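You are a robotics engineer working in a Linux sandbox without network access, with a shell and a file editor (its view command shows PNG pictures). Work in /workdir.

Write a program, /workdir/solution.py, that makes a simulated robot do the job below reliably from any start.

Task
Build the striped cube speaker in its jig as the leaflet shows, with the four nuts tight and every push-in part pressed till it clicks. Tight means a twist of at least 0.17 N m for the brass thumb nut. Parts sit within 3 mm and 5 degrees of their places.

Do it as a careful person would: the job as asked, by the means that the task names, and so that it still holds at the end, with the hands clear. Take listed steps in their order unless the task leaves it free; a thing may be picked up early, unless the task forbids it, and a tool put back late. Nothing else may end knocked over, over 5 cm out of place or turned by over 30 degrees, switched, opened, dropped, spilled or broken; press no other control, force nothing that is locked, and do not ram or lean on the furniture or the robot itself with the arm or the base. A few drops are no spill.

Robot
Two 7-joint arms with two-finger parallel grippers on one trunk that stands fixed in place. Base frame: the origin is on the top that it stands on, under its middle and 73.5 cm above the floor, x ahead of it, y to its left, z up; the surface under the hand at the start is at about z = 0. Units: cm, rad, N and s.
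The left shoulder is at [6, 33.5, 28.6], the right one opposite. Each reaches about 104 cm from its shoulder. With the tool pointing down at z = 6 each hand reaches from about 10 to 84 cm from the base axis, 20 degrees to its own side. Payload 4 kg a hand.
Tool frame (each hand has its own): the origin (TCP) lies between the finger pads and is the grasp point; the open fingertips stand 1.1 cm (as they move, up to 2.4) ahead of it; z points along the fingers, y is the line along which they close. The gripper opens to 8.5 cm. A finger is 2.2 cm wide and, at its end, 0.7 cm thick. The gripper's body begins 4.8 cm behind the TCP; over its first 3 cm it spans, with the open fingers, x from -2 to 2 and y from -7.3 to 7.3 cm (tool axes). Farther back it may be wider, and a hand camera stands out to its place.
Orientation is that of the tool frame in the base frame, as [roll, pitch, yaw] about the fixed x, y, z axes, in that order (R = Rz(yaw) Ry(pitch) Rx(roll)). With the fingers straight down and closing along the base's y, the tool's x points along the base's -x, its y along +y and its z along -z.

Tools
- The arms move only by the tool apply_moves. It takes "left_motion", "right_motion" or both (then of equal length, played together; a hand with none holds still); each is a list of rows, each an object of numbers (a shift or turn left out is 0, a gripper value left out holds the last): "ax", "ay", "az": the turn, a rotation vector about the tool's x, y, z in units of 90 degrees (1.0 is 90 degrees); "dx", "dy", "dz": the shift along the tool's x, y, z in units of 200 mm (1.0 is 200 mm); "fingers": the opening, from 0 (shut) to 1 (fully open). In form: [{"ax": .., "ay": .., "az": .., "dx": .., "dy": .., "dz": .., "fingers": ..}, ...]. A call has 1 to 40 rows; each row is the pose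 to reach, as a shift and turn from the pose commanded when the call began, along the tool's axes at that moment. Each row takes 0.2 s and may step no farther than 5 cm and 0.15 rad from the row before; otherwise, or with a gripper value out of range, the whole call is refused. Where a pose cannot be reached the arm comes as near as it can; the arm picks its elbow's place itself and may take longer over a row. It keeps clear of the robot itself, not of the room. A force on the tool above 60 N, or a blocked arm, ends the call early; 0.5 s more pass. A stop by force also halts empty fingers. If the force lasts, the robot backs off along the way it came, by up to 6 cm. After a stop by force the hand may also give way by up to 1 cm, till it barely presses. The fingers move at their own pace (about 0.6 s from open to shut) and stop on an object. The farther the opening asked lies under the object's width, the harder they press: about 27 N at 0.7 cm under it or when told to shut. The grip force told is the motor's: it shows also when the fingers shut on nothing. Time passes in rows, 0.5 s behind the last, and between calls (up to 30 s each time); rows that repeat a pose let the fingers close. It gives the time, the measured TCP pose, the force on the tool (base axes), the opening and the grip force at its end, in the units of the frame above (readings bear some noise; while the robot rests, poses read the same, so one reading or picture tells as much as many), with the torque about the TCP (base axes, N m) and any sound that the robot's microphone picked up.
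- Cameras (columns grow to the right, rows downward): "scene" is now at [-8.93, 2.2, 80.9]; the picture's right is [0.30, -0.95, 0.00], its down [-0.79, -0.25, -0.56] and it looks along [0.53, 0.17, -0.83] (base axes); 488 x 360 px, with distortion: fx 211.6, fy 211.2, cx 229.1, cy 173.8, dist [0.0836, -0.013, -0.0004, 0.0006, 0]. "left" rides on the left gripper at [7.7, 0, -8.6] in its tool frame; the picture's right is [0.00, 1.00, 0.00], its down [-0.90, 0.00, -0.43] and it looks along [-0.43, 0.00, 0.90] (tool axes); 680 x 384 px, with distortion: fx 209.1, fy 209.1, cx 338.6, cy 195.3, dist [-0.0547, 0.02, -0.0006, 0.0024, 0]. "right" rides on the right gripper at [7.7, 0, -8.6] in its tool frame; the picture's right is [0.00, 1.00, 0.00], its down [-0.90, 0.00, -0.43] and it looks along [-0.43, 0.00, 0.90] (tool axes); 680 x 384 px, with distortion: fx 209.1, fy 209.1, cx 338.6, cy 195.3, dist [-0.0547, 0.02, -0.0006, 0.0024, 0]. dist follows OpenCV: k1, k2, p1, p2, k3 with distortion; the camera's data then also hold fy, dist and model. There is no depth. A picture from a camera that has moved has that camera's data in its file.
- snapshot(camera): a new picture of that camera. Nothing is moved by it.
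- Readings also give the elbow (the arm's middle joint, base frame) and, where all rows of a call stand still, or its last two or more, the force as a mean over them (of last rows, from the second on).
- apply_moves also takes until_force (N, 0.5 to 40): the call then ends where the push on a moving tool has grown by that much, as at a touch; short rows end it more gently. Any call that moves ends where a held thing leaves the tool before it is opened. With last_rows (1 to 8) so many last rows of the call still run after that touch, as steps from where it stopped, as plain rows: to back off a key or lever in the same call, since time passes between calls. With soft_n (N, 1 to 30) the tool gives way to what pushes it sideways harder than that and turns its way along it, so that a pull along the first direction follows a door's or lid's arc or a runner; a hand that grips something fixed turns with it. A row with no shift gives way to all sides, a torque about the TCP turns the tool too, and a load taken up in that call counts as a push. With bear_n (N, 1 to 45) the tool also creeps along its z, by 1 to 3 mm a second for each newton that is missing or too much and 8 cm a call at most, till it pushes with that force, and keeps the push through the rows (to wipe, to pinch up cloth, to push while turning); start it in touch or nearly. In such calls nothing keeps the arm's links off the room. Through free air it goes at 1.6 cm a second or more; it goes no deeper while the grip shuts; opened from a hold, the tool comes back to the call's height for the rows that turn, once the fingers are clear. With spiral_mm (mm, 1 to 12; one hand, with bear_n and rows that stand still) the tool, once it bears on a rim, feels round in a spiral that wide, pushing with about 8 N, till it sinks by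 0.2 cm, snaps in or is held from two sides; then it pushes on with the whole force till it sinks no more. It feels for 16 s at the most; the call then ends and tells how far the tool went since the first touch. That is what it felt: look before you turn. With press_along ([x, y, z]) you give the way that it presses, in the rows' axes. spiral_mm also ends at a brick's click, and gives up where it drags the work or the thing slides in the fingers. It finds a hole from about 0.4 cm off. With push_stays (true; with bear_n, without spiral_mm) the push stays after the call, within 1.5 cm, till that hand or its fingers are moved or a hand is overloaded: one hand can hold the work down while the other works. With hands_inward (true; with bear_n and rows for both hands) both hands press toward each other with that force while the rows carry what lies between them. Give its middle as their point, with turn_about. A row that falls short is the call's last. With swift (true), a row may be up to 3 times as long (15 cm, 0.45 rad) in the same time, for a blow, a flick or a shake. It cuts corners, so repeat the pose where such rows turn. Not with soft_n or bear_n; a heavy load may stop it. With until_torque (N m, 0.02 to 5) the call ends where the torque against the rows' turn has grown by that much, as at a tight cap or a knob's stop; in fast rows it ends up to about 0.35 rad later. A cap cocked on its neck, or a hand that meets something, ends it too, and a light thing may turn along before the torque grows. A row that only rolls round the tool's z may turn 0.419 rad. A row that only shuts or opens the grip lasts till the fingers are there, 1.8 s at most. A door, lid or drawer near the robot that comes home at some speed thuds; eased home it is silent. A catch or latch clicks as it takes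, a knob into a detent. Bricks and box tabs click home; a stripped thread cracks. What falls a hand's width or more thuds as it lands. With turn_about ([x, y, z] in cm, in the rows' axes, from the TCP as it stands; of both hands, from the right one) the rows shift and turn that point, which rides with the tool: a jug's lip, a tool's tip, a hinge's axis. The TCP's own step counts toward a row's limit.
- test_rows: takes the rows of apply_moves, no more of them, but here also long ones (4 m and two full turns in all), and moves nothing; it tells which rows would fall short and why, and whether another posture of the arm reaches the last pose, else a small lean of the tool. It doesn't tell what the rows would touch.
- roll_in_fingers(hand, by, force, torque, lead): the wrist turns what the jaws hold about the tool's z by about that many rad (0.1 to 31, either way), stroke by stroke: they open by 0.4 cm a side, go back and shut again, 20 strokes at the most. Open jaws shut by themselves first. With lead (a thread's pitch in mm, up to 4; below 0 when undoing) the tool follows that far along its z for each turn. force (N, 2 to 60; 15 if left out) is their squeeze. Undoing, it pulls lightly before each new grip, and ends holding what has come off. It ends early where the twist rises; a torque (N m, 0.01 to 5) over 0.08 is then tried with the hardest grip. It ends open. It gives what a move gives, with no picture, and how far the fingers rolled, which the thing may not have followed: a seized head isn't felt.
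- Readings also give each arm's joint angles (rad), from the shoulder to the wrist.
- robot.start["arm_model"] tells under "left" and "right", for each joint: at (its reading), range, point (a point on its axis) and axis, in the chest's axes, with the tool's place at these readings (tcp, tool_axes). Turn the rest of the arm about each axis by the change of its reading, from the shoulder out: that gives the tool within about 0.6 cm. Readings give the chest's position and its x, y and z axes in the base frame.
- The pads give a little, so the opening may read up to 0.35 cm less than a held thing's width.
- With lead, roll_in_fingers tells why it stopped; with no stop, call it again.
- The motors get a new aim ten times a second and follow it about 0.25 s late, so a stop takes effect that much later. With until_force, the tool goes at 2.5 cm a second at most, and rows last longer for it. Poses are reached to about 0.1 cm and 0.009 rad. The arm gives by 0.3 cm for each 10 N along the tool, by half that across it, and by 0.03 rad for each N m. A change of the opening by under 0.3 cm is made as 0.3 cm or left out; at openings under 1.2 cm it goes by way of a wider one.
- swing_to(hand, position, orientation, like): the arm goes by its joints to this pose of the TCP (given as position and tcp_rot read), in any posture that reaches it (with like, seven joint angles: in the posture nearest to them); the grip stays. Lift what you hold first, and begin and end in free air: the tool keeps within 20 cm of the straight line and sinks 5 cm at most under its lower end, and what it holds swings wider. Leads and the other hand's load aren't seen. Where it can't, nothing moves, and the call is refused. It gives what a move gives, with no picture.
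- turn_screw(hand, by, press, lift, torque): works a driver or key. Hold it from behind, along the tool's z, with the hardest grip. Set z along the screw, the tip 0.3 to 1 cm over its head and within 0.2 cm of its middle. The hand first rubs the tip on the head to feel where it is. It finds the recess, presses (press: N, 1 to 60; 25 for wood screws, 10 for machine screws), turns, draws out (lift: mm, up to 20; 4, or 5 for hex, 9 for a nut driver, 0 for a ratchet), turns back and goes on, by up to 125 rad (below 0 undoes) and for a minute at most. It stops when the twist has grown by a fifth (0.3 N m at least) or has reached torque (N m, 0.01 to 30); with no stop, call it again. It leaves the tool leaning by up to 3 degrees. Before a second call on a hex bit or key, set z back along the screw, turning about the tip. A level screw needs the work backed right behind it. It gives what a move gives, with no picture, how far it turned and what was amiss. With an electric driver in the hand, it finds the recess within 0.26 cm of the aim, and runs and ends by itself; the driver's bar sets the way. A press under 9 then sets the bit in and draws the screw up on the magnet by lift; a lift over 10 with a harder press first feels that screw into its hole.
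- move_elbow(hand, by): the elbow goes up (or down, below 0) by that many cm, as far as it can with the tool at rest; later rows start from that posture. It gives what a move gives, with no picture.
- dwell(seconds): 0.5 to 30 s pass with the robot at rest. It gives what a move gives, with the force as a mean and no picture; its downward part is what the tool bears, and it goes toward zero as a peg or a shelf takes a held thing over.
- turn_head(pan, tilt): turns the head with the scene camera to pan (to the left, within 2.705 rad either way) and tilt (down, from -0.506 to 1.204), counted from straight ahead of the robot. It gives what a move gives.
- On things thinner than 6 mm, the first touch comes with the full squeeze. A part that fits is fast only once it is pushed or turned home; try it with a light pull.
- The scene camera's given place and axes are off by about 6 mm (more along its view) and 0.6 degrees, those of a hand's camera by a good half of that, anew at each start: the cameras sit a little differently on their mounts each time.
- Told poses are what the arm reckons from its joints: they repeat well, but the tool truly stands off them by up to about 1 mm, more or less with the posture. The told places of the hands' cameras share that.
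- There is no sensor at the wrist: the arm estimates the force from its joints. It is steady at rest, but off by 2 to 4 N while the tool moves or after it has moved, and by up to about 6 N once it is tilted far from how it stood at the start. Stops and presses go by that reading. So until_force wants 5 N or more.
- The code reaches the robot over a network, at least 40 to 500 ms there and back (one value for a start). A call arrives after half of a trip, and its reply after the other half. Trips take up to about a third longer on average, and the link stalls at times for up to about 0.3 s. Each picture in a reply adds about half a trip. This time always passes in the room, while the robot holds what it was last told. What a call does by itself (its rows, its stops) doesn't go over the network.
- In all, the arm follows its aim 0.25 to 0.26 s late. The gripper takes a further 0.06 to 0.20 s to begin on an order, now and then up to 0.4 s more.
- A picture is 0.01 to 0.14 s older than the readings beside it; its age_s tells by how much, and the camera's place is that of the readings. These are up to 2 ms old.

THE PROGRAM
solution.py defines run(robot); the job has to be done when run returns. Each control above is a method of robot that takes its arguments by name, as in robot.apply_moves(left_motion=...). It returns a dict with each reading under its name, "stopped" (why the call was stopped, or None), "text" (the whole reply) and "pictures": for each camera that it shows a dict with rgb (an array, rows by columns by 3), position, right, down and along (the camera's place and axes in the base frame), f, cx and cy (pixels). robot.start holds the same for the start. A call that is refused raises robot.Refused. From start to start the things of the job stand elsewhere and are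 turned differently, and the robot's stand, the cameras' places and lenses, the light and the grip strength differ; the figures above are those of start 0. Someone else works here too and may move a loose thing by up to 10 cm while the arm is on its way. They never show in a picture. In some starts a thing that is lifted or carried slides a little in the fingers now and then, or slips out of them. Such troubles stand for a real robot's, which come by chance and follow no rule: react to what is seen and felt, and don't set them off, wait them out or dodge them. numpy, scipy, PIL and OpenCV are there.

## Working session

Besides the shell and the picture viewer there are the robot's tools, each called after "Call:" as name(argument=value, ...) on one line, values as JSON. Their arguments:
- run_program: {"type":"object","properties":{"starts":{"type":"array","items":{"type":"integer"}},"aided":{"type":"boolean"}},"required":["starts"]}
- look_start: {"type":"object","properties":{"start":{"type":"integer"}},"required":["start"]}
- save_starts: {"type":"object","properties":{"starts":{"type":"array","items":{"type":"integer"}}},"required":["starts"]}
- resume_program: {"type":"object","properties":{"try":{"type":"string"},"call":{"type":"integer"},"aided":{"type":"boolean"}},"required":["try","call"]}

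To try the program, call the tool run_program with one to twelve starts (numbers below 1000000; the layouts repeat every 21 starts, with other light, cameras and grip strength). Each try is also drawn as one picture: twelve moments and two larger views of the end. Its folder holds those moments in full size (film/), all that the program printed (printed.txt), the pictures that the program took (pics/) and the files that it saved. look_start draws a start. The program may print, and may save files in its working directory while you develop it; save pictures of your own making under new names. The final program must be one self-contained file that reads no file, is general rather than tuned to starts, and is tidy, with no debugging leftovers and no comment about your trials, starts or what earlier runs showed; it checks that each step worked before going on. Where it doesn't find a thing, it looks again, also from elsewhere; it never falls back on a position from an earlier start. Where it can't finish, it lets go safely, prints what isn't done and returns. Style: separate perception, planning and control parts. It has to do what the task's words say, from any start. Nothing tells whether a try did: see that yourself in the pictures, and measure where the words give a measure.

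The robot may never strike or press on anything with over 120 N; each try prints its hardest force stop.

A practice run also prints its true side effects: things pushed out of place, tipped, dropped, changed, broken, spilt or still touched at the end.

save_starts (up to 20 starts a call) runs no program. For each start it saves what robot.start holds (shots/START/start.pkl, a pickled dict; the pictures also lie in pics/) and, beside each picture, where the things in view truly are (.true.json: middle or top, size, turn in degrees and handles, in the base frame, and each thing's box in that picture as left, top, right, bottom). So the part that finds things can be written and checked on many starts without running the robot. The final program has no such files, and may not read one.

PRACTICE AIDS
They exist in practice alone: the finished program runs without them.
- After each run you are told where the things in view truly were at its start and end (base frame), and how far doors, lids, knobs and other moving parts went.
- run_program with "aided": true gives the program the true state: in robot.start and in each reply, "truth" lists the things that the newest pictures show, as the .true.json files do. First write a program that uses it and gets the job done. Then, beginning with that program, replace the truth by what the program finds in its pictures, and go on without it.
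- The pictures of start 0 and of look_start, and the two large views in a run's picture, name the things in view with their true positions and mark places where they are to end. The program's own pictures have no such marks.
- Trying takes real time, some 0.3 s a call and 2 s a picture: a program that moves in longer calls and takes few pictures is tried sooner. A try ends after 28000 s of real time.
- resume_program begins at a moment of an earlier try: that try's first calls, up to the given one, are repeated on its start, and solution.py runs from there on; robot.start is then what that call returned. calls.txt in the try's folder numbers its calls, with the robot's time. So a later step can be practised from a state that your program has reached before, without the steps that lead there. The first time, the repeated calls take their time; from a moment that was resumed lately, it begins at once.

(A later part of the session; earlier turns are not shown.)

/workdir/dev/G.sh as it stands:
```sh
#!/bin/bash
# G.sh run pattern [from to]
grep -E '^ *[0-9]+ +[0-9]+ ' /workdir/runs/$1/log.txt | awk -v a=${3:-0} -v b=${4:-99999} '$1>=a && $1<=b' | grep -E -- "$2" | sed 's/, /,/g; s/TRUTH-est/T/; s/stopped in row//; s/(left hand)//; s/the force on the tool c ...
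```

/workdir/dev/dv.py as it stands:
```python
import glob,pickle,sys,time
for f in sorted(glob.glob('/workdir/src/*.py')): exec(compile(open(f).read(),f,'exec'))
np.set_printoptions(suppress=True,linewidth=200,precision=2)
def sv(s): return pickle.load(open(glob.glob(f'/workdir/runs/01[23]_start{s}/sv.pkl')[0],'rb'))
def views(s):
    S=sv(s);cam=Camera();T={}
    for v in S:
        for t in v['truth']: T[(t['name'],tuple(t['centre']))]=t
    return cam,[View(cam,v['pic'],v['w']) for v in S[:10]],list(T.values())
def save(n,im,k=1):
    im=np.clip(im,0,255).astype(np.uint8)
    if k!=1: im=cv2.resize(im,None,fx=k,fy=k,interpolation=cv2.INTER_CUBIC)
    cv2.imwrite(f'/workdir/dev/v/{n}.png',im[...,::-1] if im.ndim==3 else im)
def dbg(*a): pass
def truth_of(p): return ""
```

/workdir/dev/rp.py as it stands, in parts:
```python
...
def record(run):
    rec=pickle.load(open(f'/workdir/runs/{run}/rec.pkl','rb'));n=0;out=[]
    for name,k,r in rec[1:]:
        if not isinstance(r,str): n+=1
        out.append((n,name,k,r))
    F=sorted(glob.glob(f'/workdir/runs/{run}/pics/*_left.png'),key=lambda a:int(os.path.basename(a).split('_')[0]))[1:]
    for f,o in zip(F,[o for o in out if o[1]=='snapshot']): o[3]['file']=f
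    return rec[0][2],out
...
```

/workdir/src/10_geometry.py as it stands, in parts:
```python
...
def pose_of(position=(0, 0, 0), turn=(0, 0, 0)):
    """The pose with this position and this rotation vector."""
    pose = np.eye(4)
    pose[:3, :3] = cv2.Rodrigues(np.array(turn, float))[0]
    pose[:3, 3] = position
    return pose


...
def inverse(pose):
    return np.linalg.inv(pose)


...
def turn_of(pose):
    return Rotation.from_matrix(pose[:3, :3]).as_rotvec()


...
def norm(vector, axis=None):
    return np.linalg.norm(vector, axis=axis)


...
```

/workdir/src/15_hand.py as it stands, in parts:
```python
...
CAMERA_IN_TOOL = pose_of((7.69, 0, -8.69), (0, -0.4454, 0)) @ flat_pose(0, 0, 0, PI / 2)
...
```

```bash
cd /workdir/dev && python - <<'E'
import rp,numpy as np
for run in('016_start12','016_start10'):
    s,rec=rp.record(run);o=[]
    for n,name,k,r in rec:
        if name=='apply_moves' and 'until_torque' in k: o.append(f"{r['left_torque'][2]:.2f}{'S' if r['stopped'] else ''}/{r['left_grasp_force']:.0f}")
        if name=='roll_in_fingers': o.append('R')
    print(run,' '.join(o))
n,name,k,r=[x for x in rec if x[1]=='apply_moves' and 'until_torque' in x[2]][3]
print([a for a in r if 'right' not in a]);print(r['text'][:700])
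E
cd ..; dev/G.sh 016_start13 'hold|take|SETB' 70 115;  dev/G.sh 016_start5 'hold|take|SETB|MOVED' 520 540; dev/G.sh 016_start5 'hold|take|SETB|MOVED' 612 660; dev/G.sh 016_start10 'hold|take|SETB|MOVED' 645 660
```

```text
016_start12 0.00/44 0.02/44 -0.04/44 0.08/44 0.13/44 -0.01/44 0.11/44 0.08/44 0.10/43 0.06/44 0.02/44 -0.01/43 0.00/44 -0.08S/44 R R R R R R R R 0.05/44 0.05/44 0.00/43 0.00/44 0.00/44 -0.01/44 0.09/44 0.01S/44 R 0.17/44 0.05/44 0.00/44 0.09/43 0.03S/44 R R R R R R R R R R 0.06/44 0.01/43 0.12S/44 R 0.09/44 0.03/44 0.11/44 0.06/43 -0.03S/44 R R 0.08S/43 R 0.05/44 -0.08/44 0.06/44 0.02/44 0.21/44 0.00/44 0.09/44 -0.08S/44 R R
016_start10 0.09/27 0.07/27 -0.08/26 0.09S/27 R -0.13/27 0.04/27 0.11/27 0.02/27 0.11/27 0.01/27 0.05S/27 R -0.13S/27 R R R R R R R R 0.04/27 0.00/26 0.05/27 0.03/26 0.01/27 0.02/26 0.02/27 0.12/27 0.09/27 -0.02/27 0.11/27 -0.03/27 0.02/27 -0.05S/27 R R R R R R R R R R 0.13/26 0.02/26 -0.04/27 0.02/27 0.01S/27 R 0.03/27 0.07S/27 R 0.05S/27 R R -0.04/26 0.07/27 0.05S/26 R 0.08/26 -0.02/27 0.05/27 -0.02/27 -0.01/26 -0.14/27 0.09/27 -0.16S/26 R R
['stopped', 'text', 'time', 'left_position', 'left_tcp_rot', 'left_contact_force', 'left_torque', 'left_opening', 'left_grasp_force', 'left_joint angles', 'left_elbow', "left joints allow a turn about the tool's z of", 'chest position', 'chest axes', 'head pan, tilt', 'stopped in row 5 (left hand)', 'truth', 'pictures']
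time: 573.2
left_position: [52.34, 16.64, 15.41]
left_tcp_rot: [-3.131, 0.0, 0.531]
left_contact_force: [1.7, 1.9, 2.1]
left_torque: [-0.22, 0.21, 0.09]
left_opening: 2.36
left_grasp_force: 26.9
left_joint angles: [0.433, 0.581, 0.143, 1.578, -0.086, 0.995, -0.794]
left_elbow: [27.31, 23.8, 63.7]
right_position: [34.99, -34.99, 42.02]
right_tcp_rot: [-3.14, 0.005, -1.569]
right_contact_force: [1.9, -0.1, 1.6]
right_torque: [0.09, 0.19, -0.13]
right_opening: 8.53
right_grasp_force: 0.1
right_joint angles: [-0.031, -0.056, 0.044, 1.552, -0.002, 1.644, -1.494]
right_elbow: [3.62, -33.49, 70.59]
left joints allow a turn about the tool's z of: [4.712, -3.142]
chest position: [-0.01, -0.01, 28.58]
 79 169 take felt damper off [-0.04,0.0,0.1] agree 0.638 w 2.300 T [0.09,0.08,-0.0] yaw 180.0 tilt 0
 82 176 hold moved [0.0,-0.0,0.0] [0.0,0.0,0.0] agree 0.638 0.638 0.287 T [0.11,0.11,0.08] yaw 150.0 tilt 0
 82 176 SETBACK felt damper it doesn't sit in the fingers as it should
 93 194 take felt damper off [0.07,0.03,0.08] agree 0.630 w 2.300 T [0.03,0.13,-0.0] yaw 180.0 tilt 0
 96 200 hold moved [0.0,0.0,0.0] [-0.0,0.0,-0.0] agree 0.500 0.500 0.326 T [0.07,0.06,-0.04] yaw 150.0 tilt 0
 98 202 hold moved [-0.0,0.0,0.0] [0.0,-0.0,0.0] agree 0.543 0.543 0.297 T [0.1,0.1,-0.03] yaw 150.0 tilt 0
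 98 202 SETBACK felt damper it doesn't sit in the fingers as it should
 109 219 take felt damper off [0.07,0.01,0.1] agree 0.587 w 2.300 T [0.05,0.15,-0.0] yaw -180.0 tilt 0
 112 226 hold moved [-0.01,0.02,0.01] [0.01,0.01,0.0] agree 0.543 0.681 0.337 T [0.08,0.05,-0.04] yaw 150.0 tilt 0
 114 227 hold moved [0.0,0.0,0.0] [-0.0,-0.0,-0.0] agree 0.660 0.660 0.337 T [0.07,0.07,0.03] yaw 150.0 tilt 0
 526 1296 take button off [-0.18,0.0,0.23] agree 0.591 w 1.560 
 527 1297 SETBACK button it isn't seen between the fingers
 530 1300 SETBACK button it isn't where it was
 537 1310 take button off [-0.0,0.07,0.14] agree 0.818 w 1.600 
 540 1314 hold moved [-0.0,0.0,0.0] [0.0,0.0,0.0] agree 0.864 0.864 0.998 
 618 1427 take tweeter off [0.02,0.09,0.08] agree 0.655 w 1.870 T [-0.03,0.05,-0.0] yaw 162.0 tilt 0
 621 1432 hold moved [0.0,0.0,0.0] [-0.0,0.0,-0.0] agree 0.655 0.655 0.992 T [0.04,0.1,0.02] yaw 148.0 tilt 0
 623 1433 hold moved [0.0,0.0,-0.0] [0.0,-0.0,0.0] agree 0.448 0.448 0.986 T [-0.02,0.08,-0.0] yaw 147.0 tilt 0
 623 1433 SETBACK tweeter it doesn't sit in the fingers as it should
 625 1439 MOVED copper dome tweeter [27.1,18.6,2.1] [-0.2,0.3,-0.3] tilt 0
 634 1448 take tweeter off [-0.03,0.05,0.15] agree 0.679 w 1.870 T [-0.01,0.06,-0.0] yaw 161.0 tilt 0
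 637 1454 hold moved [0.0,0.0,-0.0] [-0.0,-0.0,0.0] agree 0.607 0.607 0.992 T [0.03,0.04,0.02] yaw 146.0 tilt 0
 639 1455 hold moved [-0.0,0.0,0.0] [0.0,-0.0,-0.0] agree 0.393 0.393 1.000 T [0.05,0.01,0.01] yaw 146.0 tilt 0
 639 1455 SETBACK tweeter it doesn't sit in the fingers as it should
 641 1460 MOVED copper dome tweeter [27.2,18.5,2.0] [0.1,-0.1,-0.1] tilt 0
 650 1469 take tweeter off [0.0,0.02,0.08] agree 0.815 w 1.840 T [0.04,-0.01,-0.0] yaw 160.0 tilt 0
 653 1475 hold moved [0.0,-0.0,0.0] [0.0,0.0,-0.0] agree 0.741 0.741 0.998 T [0.06,-0.01,-0.03] yaw 146.0 tilt 0
 655 1476 hold moved [0.35,0.14,0.29] [-0.0,0.02,-0.0] agree 0.556 0.750 0.985 T [-0.32,-0.07,-0.34] yaw 145.0 tilt 0
 657 1477 hold moved [0.0,0.0,0.0] [-0.0,-0.0,0.0] agree 0.500 0.500 0.975 T [-0.37,-0.02,-0.3] yaw 146.0 tilt 0
 651 1505 take tweeter off [0.02,0.04,-0.06] agree 0.786 w 1.890 T [-0.09,0.09,0.0] yaw 165.0 tilt 0
 654 1511 hold moved [-0.0,0.0,0.0] [0.0,-0.0,-0.0] agree 0.714 0.714 0.937 T [0.01,0.01,-0.03] yaw 150.0 tilt 0
 656 1512 hold moved [0.35,0.19,0.34] [-0.01,0.02,-0.0] agree 0.571 0.778 0.948 T [-0.49,-0.1,-0.4] yaw 150.0 tilt 0
 658 1514 hold moved [-0.0,0.0,0.0] [0.0,0.0,-0.0] agree 0.407 0.407 0.950 T [-0.38,-0.04,-0.36] yaw 150.0 tilt 0
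 658 1514 SETBACK tweeter it doesn't sit in the fingers as it should
 660 1520 MOVED copper dome tweeter [35.5,33.4,1.4] [-0.4,-0.1,-0.3] tilt 0
```

```bash
cd /workdir && dev/G.sh 016_start5 '.' 519 537 | cut -c1-130; cd dev; cat > t5.py <<'E'
from r2 import *
import sys
def crops(run,ns,c=(340,200),h=(130,90),k=3):
    s,rec=rp.record(run);o=[]
    for n in ns:
        r=[x for x in rec if x[0]==n][0][3];im=cv2.imread(r['file'])[...,::-1]
        o.append(cv2.resize(im[max(0,c[1]-h[1]):c[1]+h[1],c[0]-h[0]:c[0]+h[0]],None,fx=k,fy=k,interpolation=cv2.INTER_CUBIC))
    return np.hstack(o)
if __name__=='__main__':
    save('a',crops(sys.argv[1],list(map(int,sys.argv[2:])),h=(90,100),k=2.4 if len(sys.argv)>4 else 3).astype(float))
E
python t5.py 016_start5 522 526 530 537
```

```text
 520 1289 # swing [56.99,13.12,19.88] w 3.570 F [-2.3,-2.1,-1.9] T -0.050 
 520 1289 inspect thumb nut [0.01,0.03,0.18] 0.000 agree 0.907 1.000 T [-0.05,-0.05,-0.09] yaw 108.0 tilt 0
 520 1289 staging button [62.29,20.58] -> [64.0,24.5,0.0] 1.515
 521 1292 # apply 12 [62.3,25.24,8.22] w 2.860 F [-1.4,-3.8,-0.5] T 0.230 
 523 1294 # apply 3 [62.34,22.82,4.68] w 2.860 F [-1.6,-0.9,-2.0] T 0.390 
 524 1295 # apply 5 until_f=6.0 [62.28,21.58,2.96] w 2.860 F [-0.3,-2.8,-0.3] T 0.200 
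 525 1296 # apply 1 [62.27,21.61,2.96] w 1.560 F [-2.0,-2.6,-1.2] T 0.330 
 526 1296 take button off [-0.18,0.0,0.23] agree 0.591 w 1.560 
 527 1297 # apply 1 [62.28,21.61,2.96] w 2.750 F [-2.1,-2.6,-1.4] T 0.330 
 527 1297 SETBACK button it isn't seen between the fingers
 528 1299 # apply 5 [62.28,23.38,5.43] w 2.750 F [-1.3,-3.3,-1.5] T 0.030 
 528 1299 staging button [62.29,20.56] -> [64.0,24.5,0.0] 1.489
 529 1300 # apply 3 [62.33,25.23,8.35] w 2.750 F [-0.6,-2.0,-1.1] T 0.100 
 530 1300 gone [('button',[62.3,20.6])] 0.629 0.000
 530 1300 SETBACK button it isn't where it was
 531 1302 # apply 5 [62.31,26.93,10.79] w 2.750 F [-0.8,-3.4,-1.7] T 0.140 
 531 1302 transfer button [63.07,27.9] merit 1.511 drop 0.000 turn -0.005 at [0.0,0.0]
 532 1306 # apply 16 [62.99,27.8,9.37] w 2.750 F [-3.7,-0.5,-0.9] T 0.140 
 534 1307 # apply 3 [63.05,27.99,4.95] w 2.750 F [-1.9,-1.9,-1.1] T 0.050 
 535 1309 # apply 5 until_f=6.0 [63.05,27.94,2.97] w 2.750 F [-2.8,-2.3,-0.9] T 0.150 
 536 1310 # apply 1 [63.05,27.93,2.96] w 1.600 F [-2.9,-2.2,-0.9] T 0.160 
 537 1310 take button off [-0.0,0.07,0.14] agree 0.818 w 1.600 
```

View /workdir/dev/v/a.png

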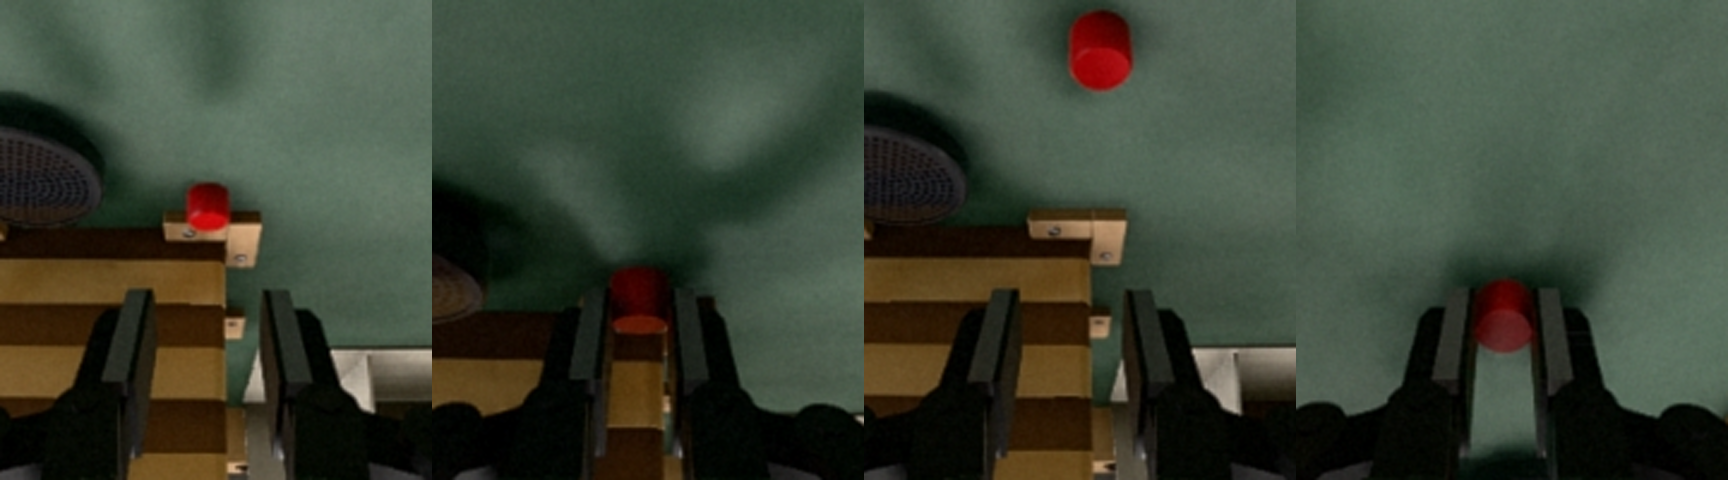

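```bash
cd /workdir/dev && cat > s1.py <<'E'
"""slides: truth of the held part in the tool frame over time; slips: state after"""
import rp,glob,sys,numpy as np,os
from scipy.spatial.transform import Rotation as R
np.set_printoptions(precision=2,suppress=True)
for d in sorted(sum([glob.glob(f'/workdir/runs/{a}*') for a in sys.argv[1:]],[])):
    run=os.path.basename(d)
    if not os.path.exists(d+'/rec.pkl'): continue
    s,rec=rp.record(run);ref=None;lifts=0;out=[]
    for i,(n,name,k,r) in enumerate(rec):
        if isinstance(r,str) or 'left_position' not in r or not r.get('truth'): continue
        p=np.array(r['left_position']);M=R.from_euler('xyz',r['left_tcp_rot']).as_matrix()
        if 'left the tool' in (r['stopped'] or '') and ref is not None:
            later=[x[3] for x in rec[i+1:i+8] if isinstance(x[3],dict) and x[3].get('truth')][-1]
            t=min((t for t in later['truth'] if t['name']==ref[0]),key=lambda t:np.linalg.norm(np.array(t['centre'])-p),default=None)
            out.append(f"SLIP {n} {ref[0]} rise {p[2]-ref[3][2]:.1f} away {np.linalg.norm(p[:2]-ref[3][:2]):.1f} dt {r['time']-ref[4]:.1f} -> {t and (np.array(t['centre'])-ref[5],t['tilt'])}");ref=None;continue
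        if r['left_grasp_force']<3 or r['left_opening']<.5: ref=None;continue
        if ref is None:
            if p[2]>7.5: continue
            t=min(r['truth'],key=lambda t:np.linalg.norm(np.array(t['centre'])-p-M[:,2]*2)-(4.5 if any(a in t['name'] for a in('ring','board','plate')) else 0))
            loc=M.T@(np.array(t['centre'])-p)
            if np.linalg.norm(loc)<(7 if any(a in t['name'] for a in('ring','board','plate')) else 3.2): ref=[t['name'],loc,t['tilt'],p,r['time'],np.array(t['centre'])];lifts+=1
        elif not any(a in k for a in('bear_n','until_force','until_torque')):
            c=[t for t in r['truth'] if t['name']==ref[0]]
            if not c: continue
            t=min(c,key=lambda t:np.linalg.norm(M.T@(np.array(t['centre'])-p)-ref[1]));loc=M.T@(np.array(t['centre'])-p)
            if .25<np.linalg.norm(loc-ref[1])<3: out.append(f"slide {n} {ref[0]} {loc-ref[1]} tilt {t['tilt']} rise {p[2]-ref[3][2]:.1f} dt {r['time']-ref[4]:.1f}");ref[1]=loc
    print(run,lifts,*out,sep='\n   ' if out else ' ')
E
python s1.py 014 015 016
```

```text
014_start0
   16
   slide 87 felt damper [0.06 0.09 0.36] tilt 0 rise 1.5 dt 1.6
   SLIP 328 walnut front plate rise 1.5 away 0.0 dt 1.8 -> (array([0., 0., 0.]), 0)
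014_start1 1
014_start3 15
015_start0
   15
   slide 310 brass thumb nut [-0.01 -0.05  0.36] tilt 1 rise 14.2 dt 5.1
015_start1
   22
   SLIP 80 felt damper rise 0.5 away 0.0 dt 0.7 -> (array([-0.1,  0. ,  0. ]), 0)
015_start3 25
016_start10 22
016_start12
   21
   SLIP 292 brass thumb nut rise 12.9 away 0.1 dt 3.0 -> (array([-2.1,  2.5,  0. ]), 0)
016_start13 20
016_start17
   18
   slide 289 brass thumb nut [-0.17 -0.17 -0.08] tilt 1 rise 13.6 dt 6.2
016_start5
   21
   SLIP 76 felt damper rise 1.7 away 0.1 dt 1.3 -> (array([0., 0., 0.]), 0)
016_start7 0
```

```bash
cd /workdir/dev && cat > s2.py <<'E'
import rp,numpy as np,sys,glob,os
from scipy.spatial.transform import Rotation as R
for d in sorted(sum([glob.glob(f'/workdir/runs/{a}*') for a in sys.argv[1:]],[])):
    run=os.path.basename(d);s,rec=rp.record(run);o=[];prev=None;g=0;yaw=None
    for n,name,k,r in rec:
        if isinstance(r,str) or 'left_position' not in r: continue
        p=np.array(r['left_position']);T=[t for t in r.get('truth',[]) if 'nut' in t['name'] and np.linalg.norm(t['centre'][:2]-p[:2])<1]
        y=T[0]['yaw'] if T else None;dy=(yaw-y+30)%360-30 if None not in(y,yaw) else 0
        if name=='apply_moves' and 'bear_n' in k and len(k['left_motion'])>15: o.append('\n  ')
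        if name=='apply_moves' and 'until_torque' in k:
            a=(prev-r['left_tcp_rot'][2])%(2*np.pi);g=r['left_grasp_force'];o.append(f"{a:.1f}S({dy:.0f})" if r['stopped'] else '.' if dy>140 else f'({dy:.0f})')
        if name=='roll_in_fingers': o.append(f"R{k['torque']}{'!' if r['stopped'] else ''}({dy:.0f})")
        prev=r['left_tcp_rot'][2];yaw=y
    print(run,'grip',g,' '.join(o).replace('. .','..').replace('. .','..'))
E
python s2.py 016
```

```text
016_start10 grip 26.0 
   ... 1.3S(75) R0.1(144) ...... 2.7S(151) R0.1(143) 2.2S(122) R0.1!(-1) R0.05!(14) R0.1!(36) R0.17!(17) R0.25!(10) R0.35(33) R0.5(4) R0.7(3) 
   ............. 1.5S(78) R0.1!(5) R0.05!(34) R0.1!(14) R0.17!(21) R0.25!(11) R0.35(12) R0.5(1) R0.7(2) R1.0(2) R1.5(1) 
   .... 2.6S(150) R0.1(142) . 0.5S(28) R0.1(141) 1.4S(82) R0.1!(95) R0.3(119) 
   .. 0.3S(20) R0.1(143) ....... 0.4S(19) R0.1!(5) R0.3(111)
016_start12 grip 43.8 
   ............. 0.7S(42) R0.1!(5) R0.05!(12) R0.1!(37) R0.17!(38) R0.25!(24) R0.35!(37) R0.5!(15) R0.7(22) 
   ....... 1.2S(69) R0.1(144) .... 0.8S(40) R0.1!(4) R0.05!(42) R0.1!(10) R0.17!(17) R0.25(138) R0.35!(29) R0.5(12) R0.7(2) R1.0(2) R1.5(1) 
   .. 0.9S(49) R0.1(143) .... 1.7S(96) R0.1!(8) R0.3(143) 
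   0.5S(29) R0.1(144) ....... 2.4S(128) R0.1!(2) R0.3(156)
016_start13 grip 44.7 
   ..... 1.1S(65) R0.1(142) . 1.8S(105) R0.1(143) .... 0.5S(28) R0.1!(42) R0.05!(11) R0.1!(40) R0.17!(38) R0.25!(43) R0.35!(29) R0.5(3) R0.7(7) 
   ............. 0.7S(35) R0.1!(2) R0.05!(2) R0.1!(2) R0.17!(147) R0.25!(1) R0.35!(11) R0.5(10) R0.7(2) R1.0(1) R1.5(2) 
   . 0.4S(22) R0.1(144) 0.8S(48) R0.1(142) . 0.9S(53) R0.1(144) . 0.5S(32) R0.1(153) 1.0S(53) R0.1!(4) R0.3(142) 
   1.1S(62) R0.1(143) ....... 1.9S(112) R0.1!(1) R0.3(127)
016_start17 grip 40.9 
   ..... 1.7S(96) R0.1(143) 2.0S(117) R0.1(142) ... 0.5S(28) R0.1(141) . 1.1S(57) R0.1!(24) R0.05!(7) R0.1!(34) R0.17!(70) R0.25!(30) R0.35!(60) R0.5!(-1) R0.7(2) 
   ... 2.2S(127) R0.1(143) ... 1.8S(105) R0.1(143) ... 1.7S(89) R0.1!(-1) R0.05!(29) R0.1!(17) R0.17!(21) R0.25(128) R0.35!(18) R0.5(9) R0.7(2) R1.0(2) R1.5(25) 
   ....... 1.6S(89) R0.1!(58) R0.3(132) 
   
  
016_start5 grip 27.8 
   ............. 0.4S(21) R0.1!(34) R0.05!(12) R0.1!(39) R0.17!(30) R0.25!(27) R0.35(18) R0.5(15) R0.7(22) 
   .. 2.6S(150) R0.1(143) 2.0S(119) R0.1(144) ... 0.4S(21) R0.1(145) ... 0.1S(5) R0.1!(5) R0.05!(19) R0.1!(16) R0.17!(74) R0.25(105) R0.35(3) R0.5(1) R0.7(2) R1.0(1) R1.5(2) 
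   . 1.6S(95) R0.1(142) . 1.7S(96) R0.1(142) .. 1.0S(57) R0.1!(75) R0.3(122) 
   . 1.3S(71) R0.1(143) .... 0.7S(41) R0.1(143) . 1.5S(76) R0.1!(4) R0.3!(14)
016_start7 grip 0 
```

```bash
cd /workdir && for r in runs/016*; do W=40 dev/G.sh ${r#runs/} ' survey '; done; cat runs/016*/log.txt | grep -E ' inspect ' | sed 's/TRUTH.*//; s/[][,]//g' | awk '{n=$4; i=5; if ($5 !~ /^-?[0-9]/) i=6; c[n]++; x=$(i);y=$(i+1);z=$(i+2);t=$(i+3);a=$(i+5);s=$(i+6); r=sqrt(x*x+y*y); if(r>R[n])R[n]=r; if(!(n in Z0)||z<Z0[n])Z0[n]=z; if(!(n in Z1)||z>Z1[n])Z1[n]=z; if(t>T[n])T[n]=t; if(!(n in A)||a<A[n])A[n]=a; if(!(n in S)||s<S[n])S[n]=s} END{for(n in c) print n,c[n],"side",R[n],"z",Z0[n],Z1[n],"tilt",T[n],"agree",A[n],"col",S[n]}'; cat runs/016*/log.txt | grep -E ' lowered |  spiral |  bear ' | grep -v '#' | sed 's/stopped in row.*: it/it/' | awk '{if($3=="lowered"){printf "\n%s %s", $4, ($5 ~ /^-?[0-9]/ ? $5 : $6)} else printf " %s %s", $3, $4; if ($0 ~ /snap/) printf "!"}' | grep -v 'birch\|walnut\|front\|^driver' | sort | awk '{if($1!=p){printf "\n%s:", $1};p=$1;$1="";printf "%s |",$0}'
```

```text
 28 69 survey ['knob'] [('base',[57.0,12
 28 70 survey [] [('base',[56.9,12.0]),(
 28 71 survey [] [('base',[62.0,11.9]),(
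 28 67 survey [] [('base',[67.0,12.2]),(
 28 66 survey [] [('base',[57.0,12.0]),(
 28 74 survey [] [('base',[57.0,12.0]),(
battery 5 side 0.067082 z -0.07 0.1 tilt  agree 0.696 col 0.975
front 5 side 0.108167 z -0.03 -0.0 tilt 0.011 agree 0.851 col 0.954
driver 5 side 0.08544 z -0.03 0.04 tilt 0.005 agree 0.904 col 0.974
walnut 10 side 0.0781025 z -0.02 0.05 tilt 0.010 agree 0.869 col 0.952
felt 5 side 0.110454 z 0.04 0.21 tilt  agree 0.754 col 1.000
grille 2 side 0.0282843 z 0.12 0.16 tilt 0.048 agree 0.932 col 0.910
amplifier 5 side 0.08544 z 0.09 0.29 tilt 0.001 agree 0.659 col 0.935
thumb 19 side 0.180278 z -0.1 0.26 tilt  agree 0.833 col 0.508
knob 8 side 0.113137 z 0.01 0.12 tilt  agree 0.759 col 0.988
cone 5 side 0.0921954 z -0.05 0.01 tilt 0.016 agree 0.929 col 0.992
birch 10 side 0.106301 z 0.01 0.1 tilt 0.011 agree 0.867 col 0.922
port 5 side 0.134164 z -0.01 0.12 tilt 0.001 agree 0.844 col 0.790
button 4 side 0.0412311 z -0.0 0.04 tilt  agree 0.778 col 0.998
tweeter 4 side 0.09 z -0.08 0.04 tilt  agree 0.514 col 0.912
 |
amplifier: -0.285 bear -0.435! | 0.072 bear -0.078! | 0.088 bear -0.052! | 0.276 bear 0.176! | 0.391 bear 0.371 |
battery: 0.055 bear -0.045! | 0.062 bear -0.038! | 0.069 bear -0.041! | 0.284 bear 0.164! | 0.352 bear -0.087! |
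button: -0.140! | 0.208 bear 0.079! | 0.289 bear -0.461! | 0.325 bear -0.335! |
cone: -0.032 | -0.046 | -0.057 | -0.065 | 0.154 |
felt: -0.049 | -0.052 | -0.081 | -0.084 | 0.176 |
grille: -0.037 bear -0.167! | 0.052 bear 0.003 | 0.207 spiral 0.194 | 0.222 spiral 0.174 |
knob: 0.053 bear -0.137! | 0.073 bear -0.087! | 0.073 bear -0.257! | 0.285 bear -0.045! | 0.294 bear 0.065 | 0.488 bear 0.019 | 0.559 bear -0.180! | 0.563 bear 0.563 |
port: 0.030 bear -0.090! | 0.067 bear -0.053! | 0.322 bear 0.183! | 0.343 bear -0.198! | 0.431 bear -0.079! |
thumb: 0.453 | 0.457 | 0.463 | 0.463 | 0.474 | 0.479 | 0.482 | 0.491 | 0.495 | 0.495 | 0.503 | 0.503 | 0.656 | 0.673 | 0.690 | 0.700 | 0.726 | 0.744 | 0.760 | 0.959 |
tweeter: 0.140 bear 0.010! | 0.145 bear 0.005! | 0.328 spiral 0.218! | 0.742 spiral 0.298! |
```

```bash
cd /workdir/dev && cat > s3.py <<'E'
from dv import *
import rp,os
for d in sorted(sum([glob.glob(f'/workdir/runs/{a}*') for a in sys.argv[1:]],[])):
    run=os.path.basename(d);s,rec=rp.record(run);D=[];last=None
    for n,name,k,r in rec:
        if isinstance(r,str): continue
        if 'left_position' in r: last=pose_of(r['left_position'],Rotation.from_euler('xyz',r['left_tcp_rot']).as_rotvec())
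        if name=='snapshot':
            p=r['pictures']['left'];told=pose_of(p['position'],Rotation.from_matrix(np.array([p['right'],p['down'],p['along']]).T).as_rotvec())
            e=inverse(last)@told@inverse(CAMERA_IN_TOOL);D.append([*e[:3,3],*turn_of(e)*100])
    D=np.array(D);print(run,len(D),D.mean(0),D.std(0),p['f'],p['cx'],p['cy'])
E
python s3.py 015 016
```

```text
015_start0 101 [ 0.03  0.   -0.01 -0.06  0.11  0.03] [0.02 0.03 0.02 0.09 0.09 0.05] 209.1 338.6 195.3
015_start1 156 [-0.    0.03 -0.02 -0.05  0.07  0.13] [0.04 0.02 0.02 0.07 0.08 0.06] 209.1 338.6 195.3
015_start3 172 [-0.13 -0.04  0.2  -0.02  0.04  0.12] [0.03 0.02 0.02 0.06 0.07 0.06] 209.1 338.6 195.3
016_start10 231 [-0.09  0.04  0.12 -0.02  0.08 -0.09] [0.04 0.03 0.02 0.07 0.07 0.07] 209.1 338.6 195.3
016_start12 144 [-0.03 -0.01 -0.03  0.07  0.07  0.13] [0.03 0.03 0.02 0.07 0.09 0.07] 209.1 338.6 195.3
016_start13 221 [-0.04  0.01 -0.06 -0.06 -0.01  0.1 ] [0.04 0.04 0.02 0.1  0.11 0.07] 209.1 338.6 195.3
016_start17 111 [ 0.04 -0.01 -0.04 -0.03  0.09 -0.02] [0.03 0.03 0.02 0.08 0.07 0.06] 209.1 338.6 195.3
016_start5 153 [-0.01 -0.04 -0.06 -0.02  0.    0.03] [0.04 0.02 0.02 0.07 0.07 0.07] 209.1 338.6 195.3
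016_start7 11 [ 0.02  0.02 -0.04  0.03  0.04 -0.04] [0.03 0.03 0.02 0.09 0.09 0.04] 209.1 338.6 195.3
```

```bash
cd /workdir; wc -l src/*; cat build.sh
```

```text
    9 src/00_head.py
   74 src/10_geometry.py
   34 src/15_hand.py
  154 src/20_parts.py
   29 src/25_steps.py
  101 src/30_view.py
  109 src/32_detect.py
  122 src/34_fit.py
  109 src/40_scene.py
  111 src/50_reach.py
  129 src/52_grasp.py
  127 src/60_arm.py
  139 src/70_hand.py
  183 src/80_job.py
 1430 total
#!/bin/bash
# build.sh [final|extra.py]
cd /workdir
python - "$@" <<'PY'
import glob,sys
s='\n\n'.join(open(f).read() for f in sorted(glob.glob('src/*.py')))
if sys.argv[1:]==['final']: s=''.join(l for l in s.splitlines(True) if not l.rstrip().endswith('#dbg'))
else: s+=''.join('\n\n'+open(f).read() for f in sys.argv[1:])+'\n\n'+open('dev/hooks.py').read()
compile(s,'solution.py','exec');open('solution.py','w').write(s);print(len(s.splitlines()),'lines')
PY
```

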